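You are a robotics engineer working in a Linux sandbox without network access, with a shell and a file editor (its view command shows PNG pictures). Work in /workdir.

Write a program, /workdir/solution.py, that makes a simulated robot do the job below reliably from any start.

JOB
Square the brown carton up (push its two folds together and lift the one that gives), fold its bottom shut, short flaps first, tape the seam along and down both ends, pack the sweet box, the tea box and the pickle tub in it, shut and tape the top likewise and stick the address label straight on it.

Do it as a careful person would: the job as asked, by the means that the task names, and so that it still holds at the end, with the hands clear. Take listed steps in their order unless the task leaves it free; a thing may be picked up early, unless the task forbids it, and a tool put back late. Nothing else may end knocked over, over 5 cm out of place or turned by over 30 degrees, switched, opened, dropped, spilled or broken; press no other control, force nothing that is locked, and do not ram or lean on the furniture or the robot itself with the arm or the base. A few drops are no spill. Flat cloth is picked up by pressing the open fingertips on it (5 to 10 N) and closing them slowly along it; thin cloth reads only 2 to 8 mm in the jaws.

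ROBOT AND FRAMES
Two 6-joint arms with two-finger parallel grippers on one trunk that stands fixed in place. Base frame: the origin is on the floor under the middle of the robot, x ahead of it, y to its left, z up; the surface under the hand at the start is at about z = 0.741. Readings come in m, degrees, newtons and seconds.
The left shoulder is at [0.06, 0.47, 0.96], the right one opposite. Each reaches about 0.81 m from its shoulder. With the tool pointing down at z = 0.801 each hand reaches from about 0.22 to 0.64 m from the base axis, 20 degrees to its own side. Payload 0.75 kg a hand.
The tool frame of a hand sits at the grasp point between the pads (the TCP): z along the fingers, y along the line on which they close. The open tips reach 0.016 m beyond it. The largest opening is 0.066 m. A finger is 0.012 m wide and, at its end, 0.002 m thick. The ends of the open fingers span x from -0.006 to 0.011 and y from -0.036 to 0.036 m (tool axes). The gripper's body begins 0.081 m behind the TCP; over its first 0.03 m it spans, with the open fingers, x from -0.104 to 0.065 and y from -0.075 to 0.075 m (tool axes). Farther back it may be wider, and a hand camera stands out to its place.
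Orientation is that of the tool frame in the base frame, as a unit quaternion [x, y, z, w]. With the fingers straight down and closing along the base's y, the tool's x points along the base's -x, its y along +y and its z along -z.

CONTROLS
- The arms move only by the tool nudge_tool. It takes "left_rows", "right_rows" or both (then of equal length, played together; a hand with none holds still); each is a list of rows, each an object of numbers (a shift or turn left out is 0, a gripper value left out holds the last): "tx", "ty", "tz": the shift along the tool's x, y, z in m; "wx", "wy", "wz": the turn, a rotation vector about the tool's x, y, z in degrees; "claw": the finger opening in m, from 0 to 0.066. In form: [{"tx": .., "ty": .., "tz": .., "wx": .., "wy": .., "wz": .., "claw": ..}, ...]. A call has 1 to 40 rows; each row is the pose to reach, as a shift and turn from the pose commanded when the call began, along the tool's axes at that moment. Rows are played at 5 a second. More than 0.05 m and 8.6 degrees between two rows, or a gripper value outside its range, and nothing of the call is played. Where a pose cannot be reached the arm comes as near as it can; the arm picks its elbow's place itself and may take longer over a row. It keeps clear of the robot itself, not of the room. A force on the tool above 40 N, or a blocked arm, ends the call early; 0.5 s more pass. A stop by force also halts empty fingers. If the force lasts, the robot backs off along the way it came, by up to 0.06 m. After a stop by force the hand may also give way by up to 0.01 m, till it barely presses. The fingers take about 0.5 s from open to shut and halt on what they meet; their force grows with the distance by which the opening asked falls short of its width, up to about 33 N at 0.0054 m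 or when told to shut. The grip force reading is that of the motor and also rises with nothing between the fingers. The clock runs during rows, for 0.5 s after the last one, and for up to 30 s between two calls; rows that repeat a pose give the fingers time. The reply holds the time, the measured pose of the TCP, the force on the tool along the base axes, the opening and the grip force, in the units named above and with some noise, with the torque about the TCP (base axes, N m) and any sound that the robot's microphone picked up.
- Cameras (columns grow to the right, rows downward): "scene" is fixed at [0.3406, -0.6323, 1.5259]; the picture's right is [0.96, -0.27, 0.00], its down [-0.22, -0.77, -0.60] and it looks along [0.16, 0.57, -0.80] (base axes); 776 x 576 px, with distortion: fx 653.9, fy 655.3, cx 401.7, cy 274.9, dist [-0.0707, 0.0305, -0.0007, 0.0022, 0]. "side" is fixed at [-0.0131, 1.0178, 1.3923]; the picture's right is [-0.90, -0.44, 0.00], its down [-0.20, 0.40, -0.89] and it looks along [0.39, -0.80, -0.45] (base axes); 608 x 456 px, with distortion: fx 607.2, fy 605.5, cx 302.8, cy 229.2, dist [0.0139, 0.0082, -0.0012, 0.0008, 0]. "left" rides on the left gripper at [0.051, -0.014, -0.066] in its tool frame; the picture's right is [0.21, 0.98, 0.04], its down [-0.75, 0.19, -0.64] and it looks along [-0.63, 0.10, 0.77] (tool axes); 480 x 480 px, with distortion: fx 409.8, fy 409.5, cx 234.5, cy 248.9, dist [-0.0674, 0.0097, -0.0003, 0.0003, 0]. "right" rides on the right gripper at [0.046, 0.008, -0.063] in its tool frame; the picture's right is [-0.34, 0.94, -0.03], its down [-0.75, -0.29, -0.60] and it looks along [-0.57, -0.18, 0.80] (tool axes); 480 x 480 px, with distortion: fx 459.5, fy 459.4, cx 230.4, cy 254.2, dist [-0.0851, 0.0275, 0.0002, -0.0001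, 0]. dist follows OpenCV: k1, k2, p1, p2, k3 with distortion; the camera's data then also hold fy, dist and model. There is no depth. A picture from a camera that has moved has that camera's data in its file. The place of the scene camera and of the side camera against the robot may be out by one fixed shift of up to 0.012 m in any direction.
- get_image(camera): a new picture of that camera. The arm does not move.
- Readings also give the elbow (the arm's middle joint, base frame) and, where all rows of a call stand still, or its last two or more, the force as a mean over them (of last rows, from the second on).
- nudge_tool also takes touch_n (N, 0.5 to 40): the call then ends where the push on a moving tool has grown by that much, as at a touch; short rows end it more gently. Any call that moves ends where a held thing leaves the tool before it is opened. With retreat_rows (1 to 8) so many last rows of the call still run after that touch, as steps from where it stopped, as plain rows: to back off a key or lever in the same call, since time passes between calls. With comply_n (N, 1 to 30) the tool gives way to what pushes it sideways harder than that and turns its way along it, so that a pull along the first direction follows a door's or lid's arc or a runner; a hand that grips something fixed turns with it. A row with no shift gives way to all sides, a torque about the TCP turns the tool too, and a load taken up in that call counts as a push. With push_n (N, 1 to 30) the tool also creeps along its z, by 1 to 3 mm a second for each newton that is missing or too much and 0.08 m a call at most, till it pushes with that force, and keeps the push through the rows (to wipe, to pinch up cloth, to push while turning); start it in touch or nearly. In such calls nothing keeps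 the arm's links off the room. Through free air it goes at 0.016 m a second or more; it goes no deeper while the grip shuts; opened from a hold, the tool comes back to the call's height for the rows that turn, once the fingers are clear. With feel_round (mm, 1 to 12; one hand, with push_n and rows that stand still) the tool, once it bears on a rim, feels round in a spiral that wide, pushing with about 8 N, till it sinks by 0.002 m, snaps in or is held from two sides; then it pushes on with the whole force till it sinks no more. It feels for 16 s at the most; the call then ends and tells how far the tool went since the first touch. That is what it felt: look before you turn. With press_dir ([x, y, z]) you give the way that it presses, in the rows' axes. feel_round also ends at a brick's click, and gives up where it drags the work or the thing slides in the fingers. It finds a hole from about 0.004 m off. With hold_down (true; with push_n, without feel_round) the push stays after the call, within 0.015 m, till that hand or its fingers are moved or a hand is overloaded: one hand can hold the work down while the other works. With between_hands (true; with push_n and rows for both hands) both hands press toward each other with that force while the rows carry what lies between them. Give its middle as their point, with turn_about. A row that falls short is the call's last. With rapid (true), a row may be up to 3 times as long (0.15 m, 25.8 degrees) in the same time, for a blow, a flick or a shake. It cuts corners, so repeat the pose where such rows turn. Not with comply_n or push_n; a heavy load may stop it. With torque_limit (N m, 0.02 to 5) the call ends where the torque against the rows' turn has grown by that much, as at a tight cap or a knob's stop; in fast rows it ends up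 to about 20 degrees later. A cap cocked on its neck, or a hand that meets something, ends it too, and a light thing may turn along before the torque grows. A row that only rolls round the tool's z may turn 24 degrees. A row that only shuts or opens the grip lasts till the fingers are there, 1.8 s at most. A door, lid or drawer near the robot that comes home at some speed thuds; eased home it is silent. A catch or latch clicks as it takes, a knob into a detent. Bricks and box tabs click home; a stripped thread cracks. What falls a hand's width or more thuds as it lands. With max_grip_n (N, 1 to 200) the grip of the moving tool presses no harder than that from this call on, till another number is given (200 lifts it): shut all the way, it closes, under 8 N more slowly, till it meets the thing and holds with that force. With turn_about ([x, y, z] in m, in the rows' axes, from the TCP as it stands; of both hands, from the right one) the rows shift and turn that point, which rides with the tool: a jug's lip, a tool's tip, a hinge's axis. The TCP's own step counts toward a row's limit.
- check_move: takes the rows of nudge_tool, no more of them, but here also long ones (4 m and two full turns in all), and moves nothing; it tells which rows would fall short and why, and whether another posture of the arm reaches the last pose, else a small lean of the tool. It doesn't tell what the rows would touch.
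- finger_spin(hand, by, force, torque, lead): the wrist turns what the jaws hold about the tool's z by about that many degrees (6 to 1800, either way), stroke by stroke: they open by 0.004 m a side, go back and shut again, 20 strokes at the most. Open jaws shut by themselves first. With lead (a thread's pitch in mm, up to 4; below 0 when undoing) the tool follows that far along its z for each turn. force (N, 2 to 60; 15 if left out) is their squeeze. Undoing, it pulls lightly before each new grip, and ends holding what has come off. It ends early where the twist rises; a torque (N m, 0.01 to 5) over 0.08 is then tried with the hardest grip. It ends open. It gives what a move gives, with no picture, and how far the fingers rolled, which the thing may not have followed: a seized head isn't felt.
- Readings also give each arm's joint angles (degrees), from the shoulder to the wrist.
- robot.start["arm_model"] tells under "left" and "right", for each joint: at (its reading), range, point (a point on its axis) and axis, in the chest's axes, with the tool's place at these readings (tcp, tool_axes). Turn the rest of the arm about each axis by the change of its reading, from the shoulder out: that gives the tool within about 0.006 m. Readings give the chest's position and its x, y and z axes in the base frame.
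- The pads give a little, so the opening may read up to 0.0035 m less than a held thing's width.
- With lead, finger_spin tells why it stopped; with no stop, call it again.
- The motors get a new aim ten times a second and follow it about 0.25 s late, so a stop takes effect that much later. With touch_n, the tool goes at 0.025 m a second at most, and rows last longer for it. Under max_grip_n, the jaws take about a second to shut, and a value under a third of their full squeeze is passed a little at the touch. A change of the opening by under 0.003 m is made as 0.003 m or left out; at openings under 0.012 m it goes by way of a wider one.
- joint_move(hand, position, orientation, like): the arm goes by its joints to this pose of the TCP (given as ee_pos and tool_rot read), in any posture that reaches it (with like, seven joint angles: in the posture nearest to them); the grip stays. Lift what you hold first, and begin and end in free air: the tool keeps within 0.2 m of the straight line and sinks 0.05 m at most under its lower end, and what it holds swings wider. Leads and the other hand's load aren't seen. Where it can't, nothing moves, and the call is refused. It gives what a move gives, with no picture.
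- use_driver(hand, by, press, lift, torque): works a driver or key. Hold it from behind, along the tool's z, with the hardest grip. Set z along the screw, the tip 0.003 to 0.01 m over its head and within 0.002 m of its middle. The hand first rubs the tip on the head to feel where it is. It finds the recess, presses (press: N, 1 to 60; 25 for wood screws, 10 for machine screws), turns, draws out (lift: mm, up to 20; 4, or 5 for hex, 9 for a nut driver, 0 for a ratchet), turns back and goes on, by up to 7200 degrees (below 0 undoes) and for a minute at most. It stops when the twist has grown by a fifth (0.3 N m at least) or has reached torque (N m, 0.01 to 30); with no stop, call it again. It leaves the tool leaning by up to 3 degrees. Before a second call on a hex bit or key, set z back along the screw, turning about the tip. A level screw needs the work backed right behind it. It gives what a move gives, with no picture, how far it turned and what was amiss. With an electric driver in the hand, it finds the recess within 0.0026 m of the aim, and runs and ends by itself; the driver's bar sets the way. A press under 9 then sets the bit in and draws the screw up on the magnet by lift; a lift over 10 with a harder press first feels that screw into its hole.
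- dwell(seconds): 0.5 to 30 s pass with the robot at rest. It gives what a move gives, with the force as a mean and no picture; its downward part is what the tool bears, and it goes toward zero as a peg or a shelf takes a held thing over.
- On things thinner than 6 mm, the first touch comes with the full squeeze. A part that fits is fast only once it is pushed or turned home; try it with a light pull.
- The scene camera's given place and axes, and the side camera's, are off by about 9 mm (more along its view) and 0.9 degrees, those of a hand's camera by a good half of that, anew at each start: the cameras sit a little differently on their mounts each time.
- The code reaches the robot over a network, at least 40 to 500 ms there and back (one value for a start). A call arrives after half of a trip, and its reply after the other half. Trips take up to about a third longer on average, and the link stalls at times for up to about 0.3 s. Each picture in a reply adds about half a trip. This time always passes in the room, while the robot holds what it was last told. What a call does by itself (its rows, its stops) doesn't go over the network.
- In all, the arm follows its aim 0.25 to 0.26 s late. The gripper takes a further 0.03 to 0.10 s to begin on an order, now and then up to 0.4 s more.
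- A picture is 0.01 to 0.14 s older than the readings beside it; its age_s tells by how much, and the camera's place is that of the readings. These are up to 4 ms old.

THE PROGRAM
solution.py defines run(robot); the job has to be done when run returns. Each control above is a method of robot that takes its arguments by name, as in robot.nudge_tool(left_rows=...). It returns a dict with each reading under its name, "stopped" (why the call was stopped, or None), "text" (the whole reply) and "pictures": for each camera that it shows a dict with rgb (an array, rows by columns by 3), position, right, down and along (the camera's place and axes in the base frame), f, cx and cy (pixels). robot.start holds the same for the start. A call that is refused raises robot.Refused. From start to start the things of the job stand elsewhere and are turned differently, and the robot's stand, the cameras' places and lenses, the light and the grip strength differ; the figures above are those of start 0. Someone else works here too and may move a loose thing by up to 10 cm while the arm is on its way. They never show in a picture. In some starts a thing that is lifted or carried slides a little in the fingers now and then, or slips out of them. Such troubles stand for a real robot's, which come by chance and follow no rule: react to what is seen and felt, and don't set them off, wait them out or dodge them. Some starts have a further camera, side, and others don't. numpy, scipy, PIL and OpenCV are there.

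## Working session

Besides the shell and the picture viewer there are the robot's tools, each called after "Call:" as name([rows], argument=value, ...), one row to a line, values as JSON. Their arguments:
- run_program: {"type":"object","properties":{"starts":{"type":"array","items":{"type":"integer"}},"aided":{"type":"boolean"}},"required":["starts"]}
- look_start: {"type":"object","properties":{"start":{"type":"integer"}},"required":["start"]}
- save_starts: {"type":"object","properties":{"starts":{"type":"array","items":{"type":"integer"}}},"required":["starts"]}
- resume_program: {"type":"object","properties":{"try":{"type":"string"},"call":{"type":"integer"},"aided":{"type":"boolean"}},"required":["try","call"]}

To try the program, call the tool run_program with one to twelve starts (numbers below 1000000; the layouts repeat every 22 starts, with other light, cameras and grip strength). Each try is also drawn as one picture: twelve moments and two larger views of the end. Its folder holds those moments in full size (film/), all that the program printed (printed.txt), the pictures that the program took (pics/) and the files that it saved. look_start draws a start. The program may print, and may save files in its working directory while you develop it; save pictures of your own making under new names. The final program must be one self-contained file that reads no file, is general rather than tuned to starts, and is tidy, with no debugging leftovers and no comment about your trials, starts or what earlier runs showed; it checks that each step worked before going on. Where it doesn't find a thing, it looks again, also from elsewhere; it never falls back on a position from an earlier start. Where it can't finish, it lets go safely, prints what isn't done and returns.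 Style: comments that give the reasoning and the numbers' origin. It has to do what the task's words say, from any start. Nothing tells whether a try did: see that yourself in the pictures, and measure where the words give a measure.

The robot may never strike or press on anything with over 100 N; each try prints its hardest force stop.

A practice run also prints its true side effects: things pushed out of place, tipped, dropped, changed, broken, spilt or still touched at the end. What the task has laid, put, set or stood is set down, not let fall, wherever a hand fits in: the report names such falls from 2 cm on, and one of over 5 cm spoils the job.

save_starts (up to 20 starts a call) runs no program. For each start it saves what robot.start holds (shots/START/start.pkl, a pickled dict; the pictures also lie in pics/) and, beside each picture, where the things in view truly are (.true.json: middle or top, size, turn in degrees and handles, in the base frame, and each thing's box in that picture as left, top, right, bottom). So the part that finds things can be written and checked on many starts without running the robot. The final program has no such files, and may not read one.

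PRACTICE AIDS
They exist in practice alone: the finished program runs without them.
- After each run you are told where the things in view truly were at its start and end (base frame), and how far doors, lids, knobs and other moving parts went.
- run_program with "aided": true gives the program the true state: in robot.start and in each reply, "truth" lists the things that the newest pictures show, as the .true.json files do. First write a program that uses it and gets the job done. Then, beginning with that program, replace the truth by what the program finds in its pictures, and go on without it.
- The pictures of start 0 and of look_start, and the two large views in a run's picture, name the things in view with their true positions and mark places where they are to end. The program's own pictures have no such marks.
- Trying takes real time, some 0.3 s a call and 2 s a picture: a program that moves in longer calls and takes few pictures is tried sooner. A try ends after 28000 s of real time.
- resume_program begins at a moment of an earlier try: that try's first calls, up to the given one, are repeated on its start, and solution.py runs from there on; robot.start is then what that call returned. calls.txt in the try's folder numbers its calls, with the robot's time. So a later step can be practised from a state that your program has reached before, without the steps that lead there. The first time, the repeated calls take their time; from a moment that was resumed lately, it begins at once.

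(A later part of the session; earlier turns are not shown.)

View /workdir/v/e0.png

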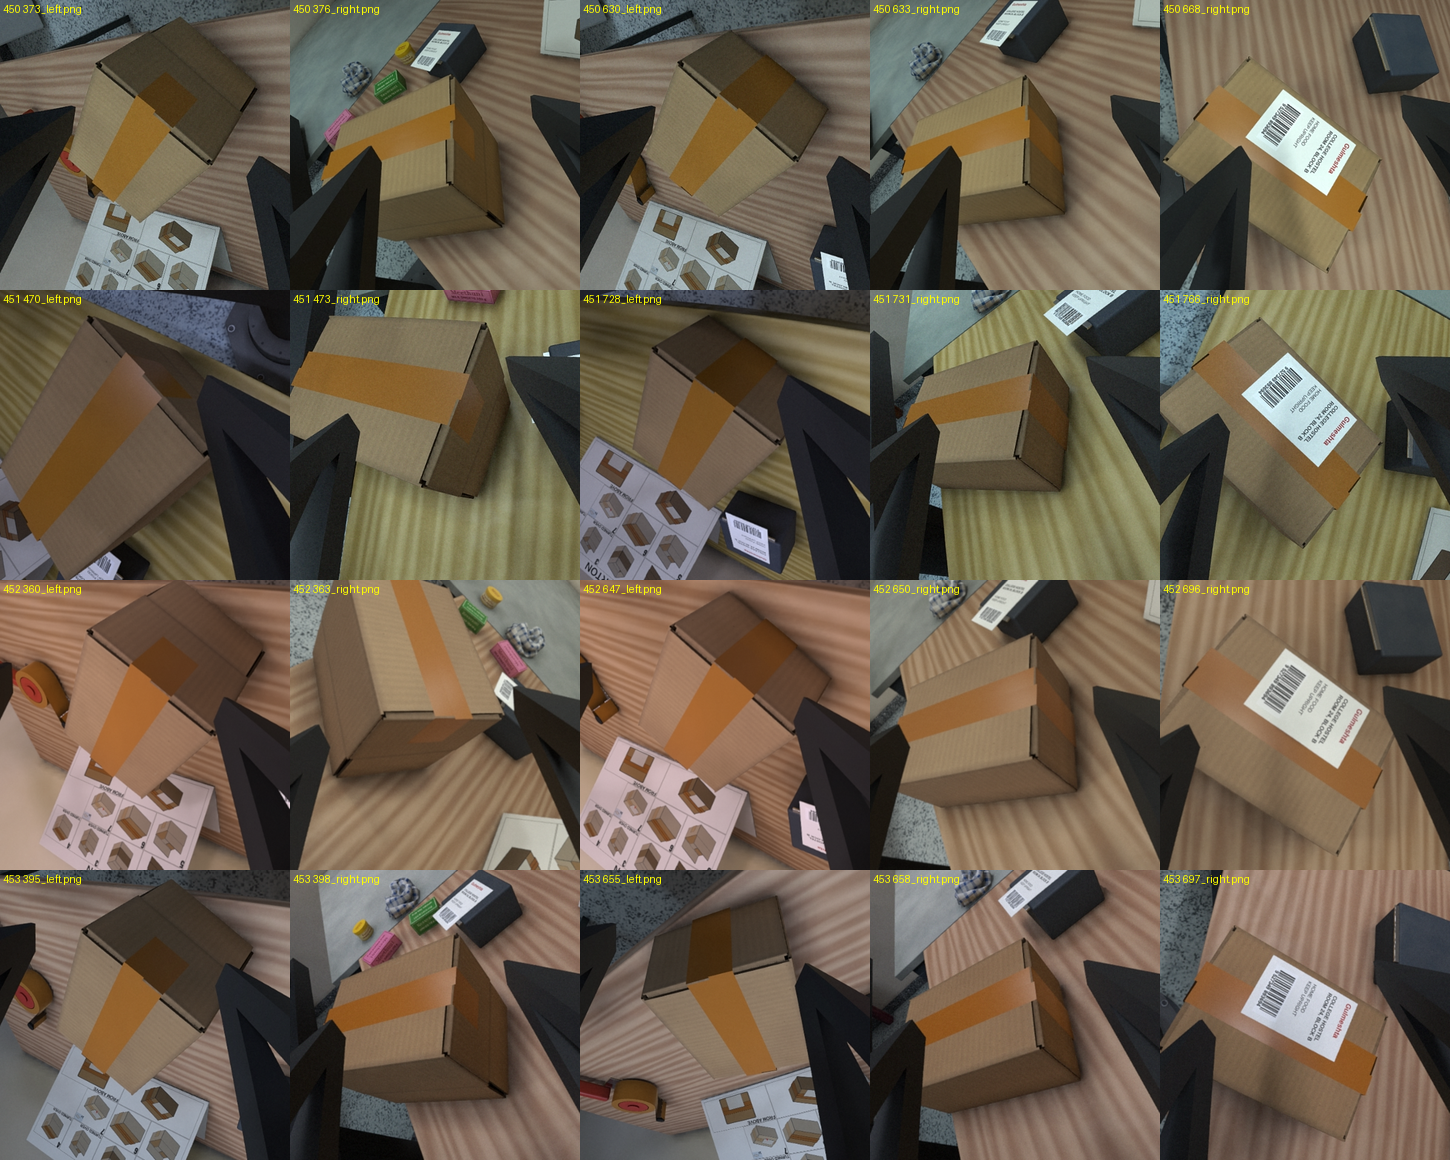

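View /workdir/v/e1.png

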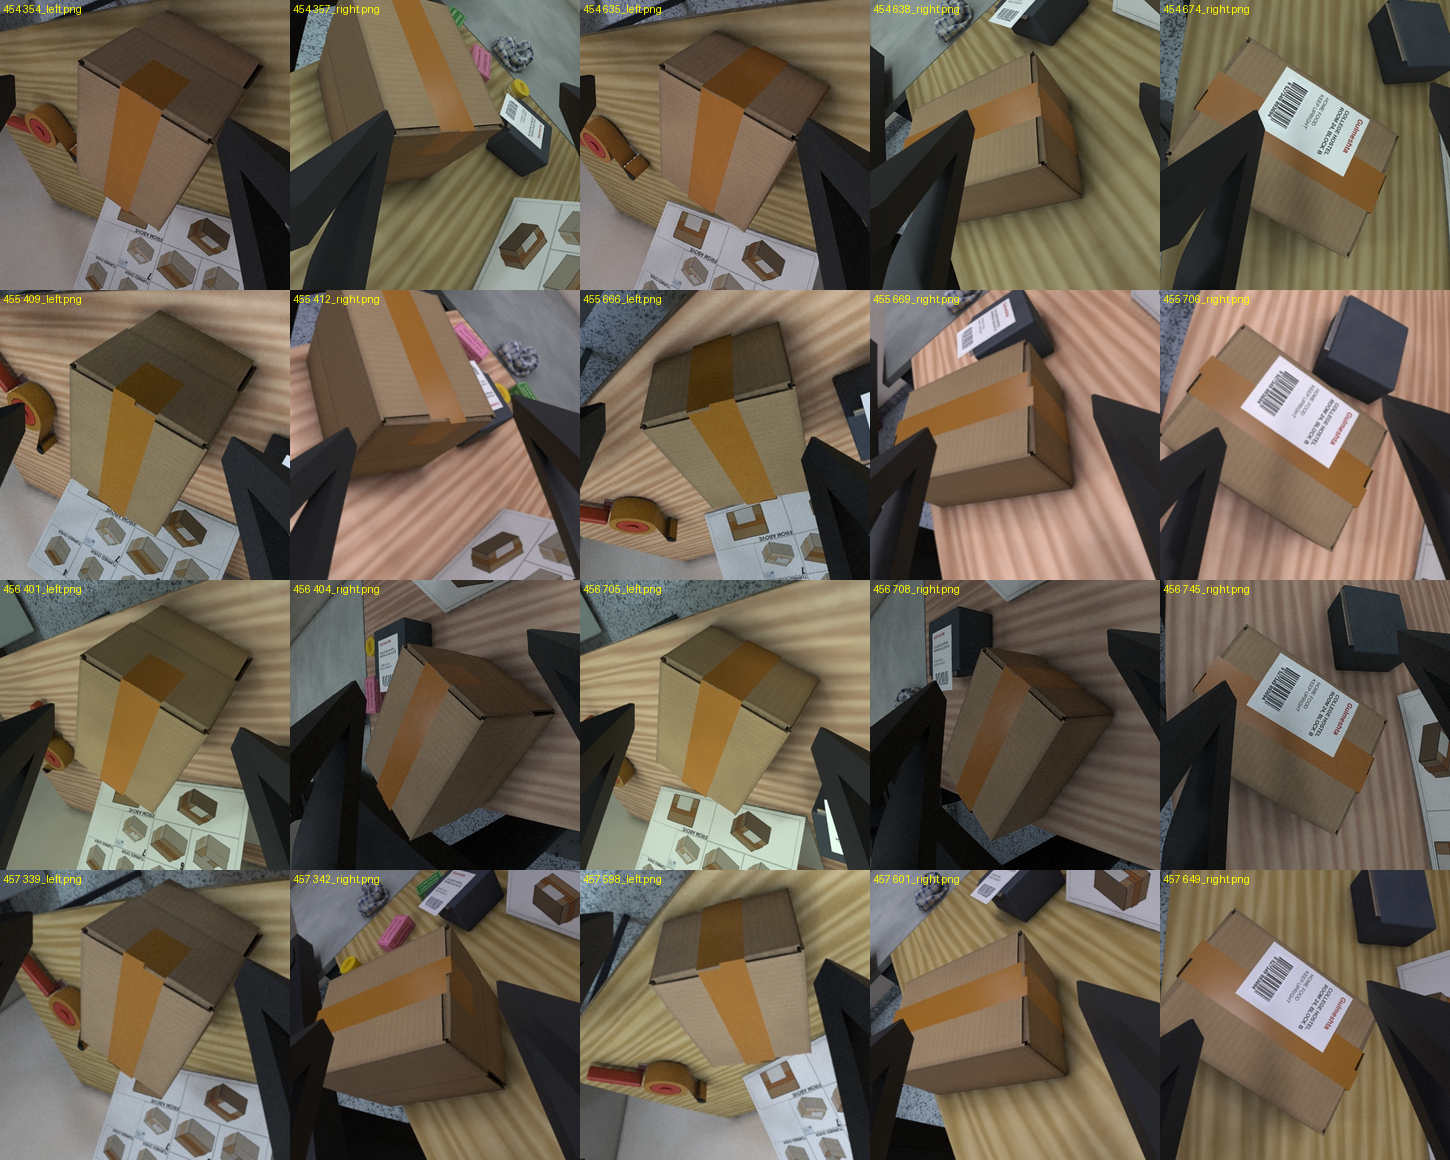

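View /workdir/v/e2.png

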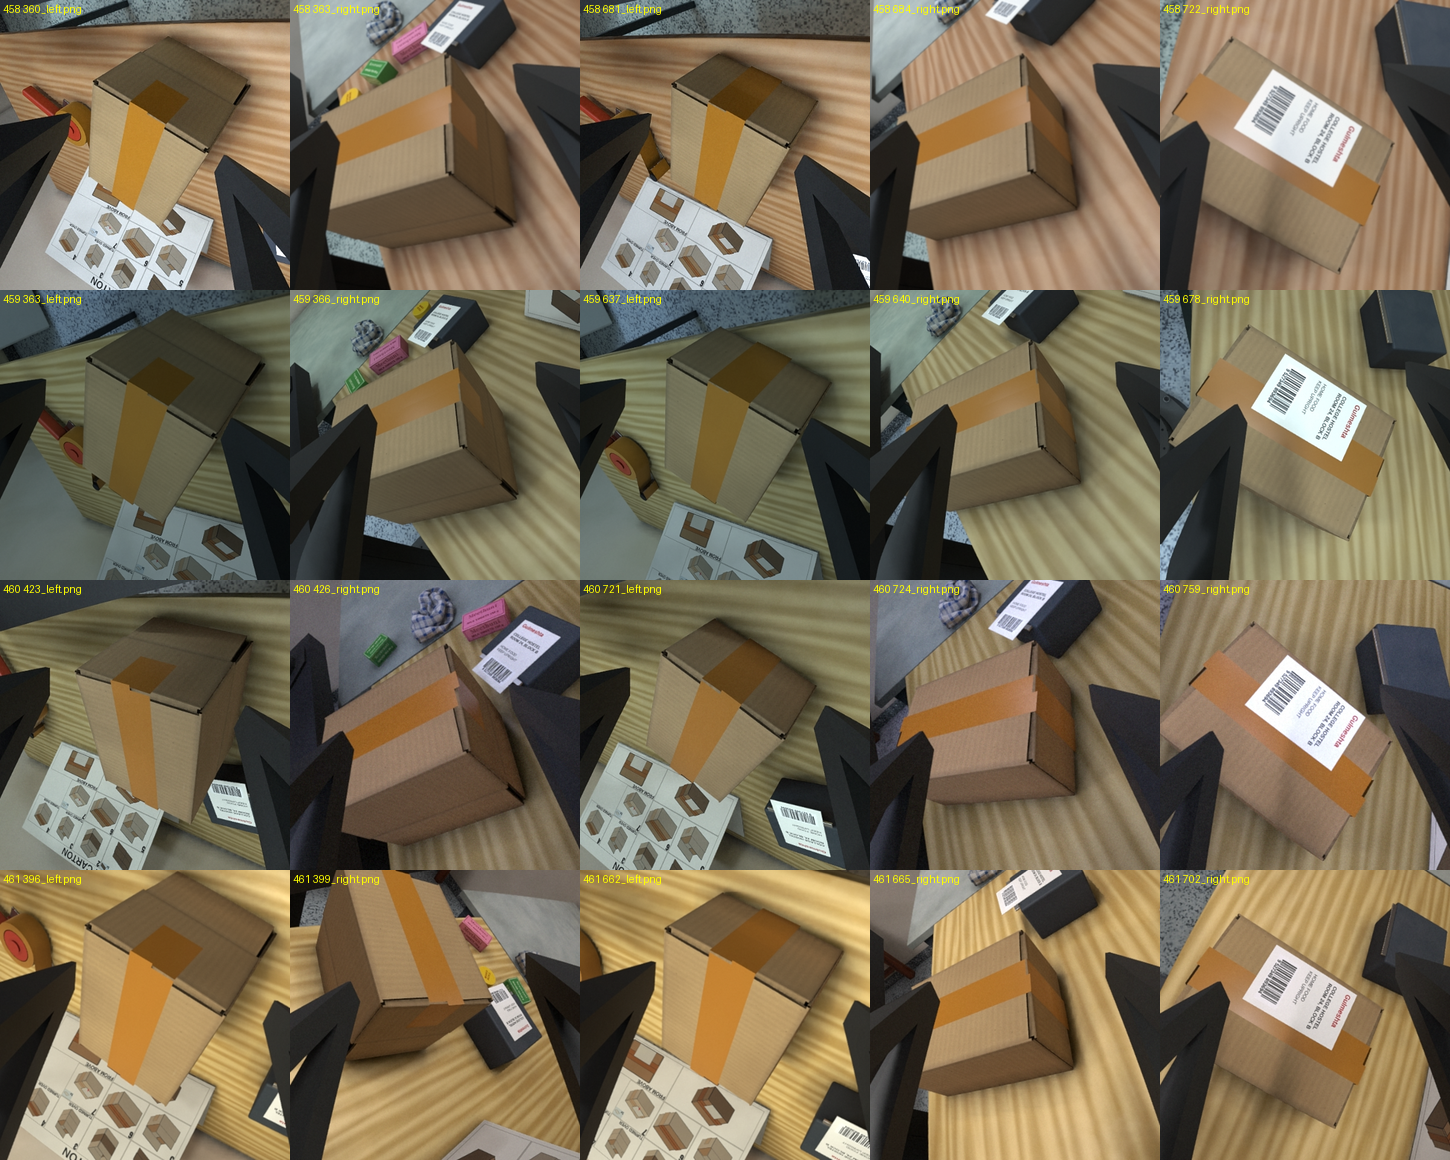

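```bash
cd /workdir && cmp solution.py final_v24.py && echo "solution.py = the tested file" && head -32 solution.py && grep -n "print(" solution.py
```

```text
solution.py = the tested file
"""Squares up a flat carton, shuts and tapes its bottom, packs three goods, shuts and tapes the top and labels it.

The arms and cameras are first calibrated on the flat carton, because their readings are some degrees out.
A plan then picks spots on the table where each stage is within reach, and goods in the way are put aside.
There is no force sensor, so forces are set by aiming the soft joints beyond what the hand touches.
Each step is checked by sight, by the jaws' width or by sound, and is begun anew if it has not worked.

Lengths are in metres, angles in degrees (joint angles in radians) and forces in newtons.
"""
import itertools
import re
from contextlib import suppress
from functools import lru_cache

import cv2
import numpy as np
from scipy.optimize import least_squares
from scipy.spatial.transform import Rotation

# ======================================================================== geometry

EX, EY, UP = np.eye(3)


class Failed(Exception):
    """A step cannot be done, or its check shows that it did not work."""


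class NoRoom(Failed):
    """An arm finds no way to make a move. Nothing has moved."""


2255:        print('Not done: ' + ', '.join(undone) if undone else 'The carton is packed, taped and labelled.')
2266:                print(f'Trouble with {name}: {trouble}')
2371:        print(f'{trouble}; trying again')
3007:            print(trouble)
3020:            print(f'{trouble}; the tape gun is left for later')
3036:                print('Three strips have been laid, yet the pictures do not show tape everywhere.')
```

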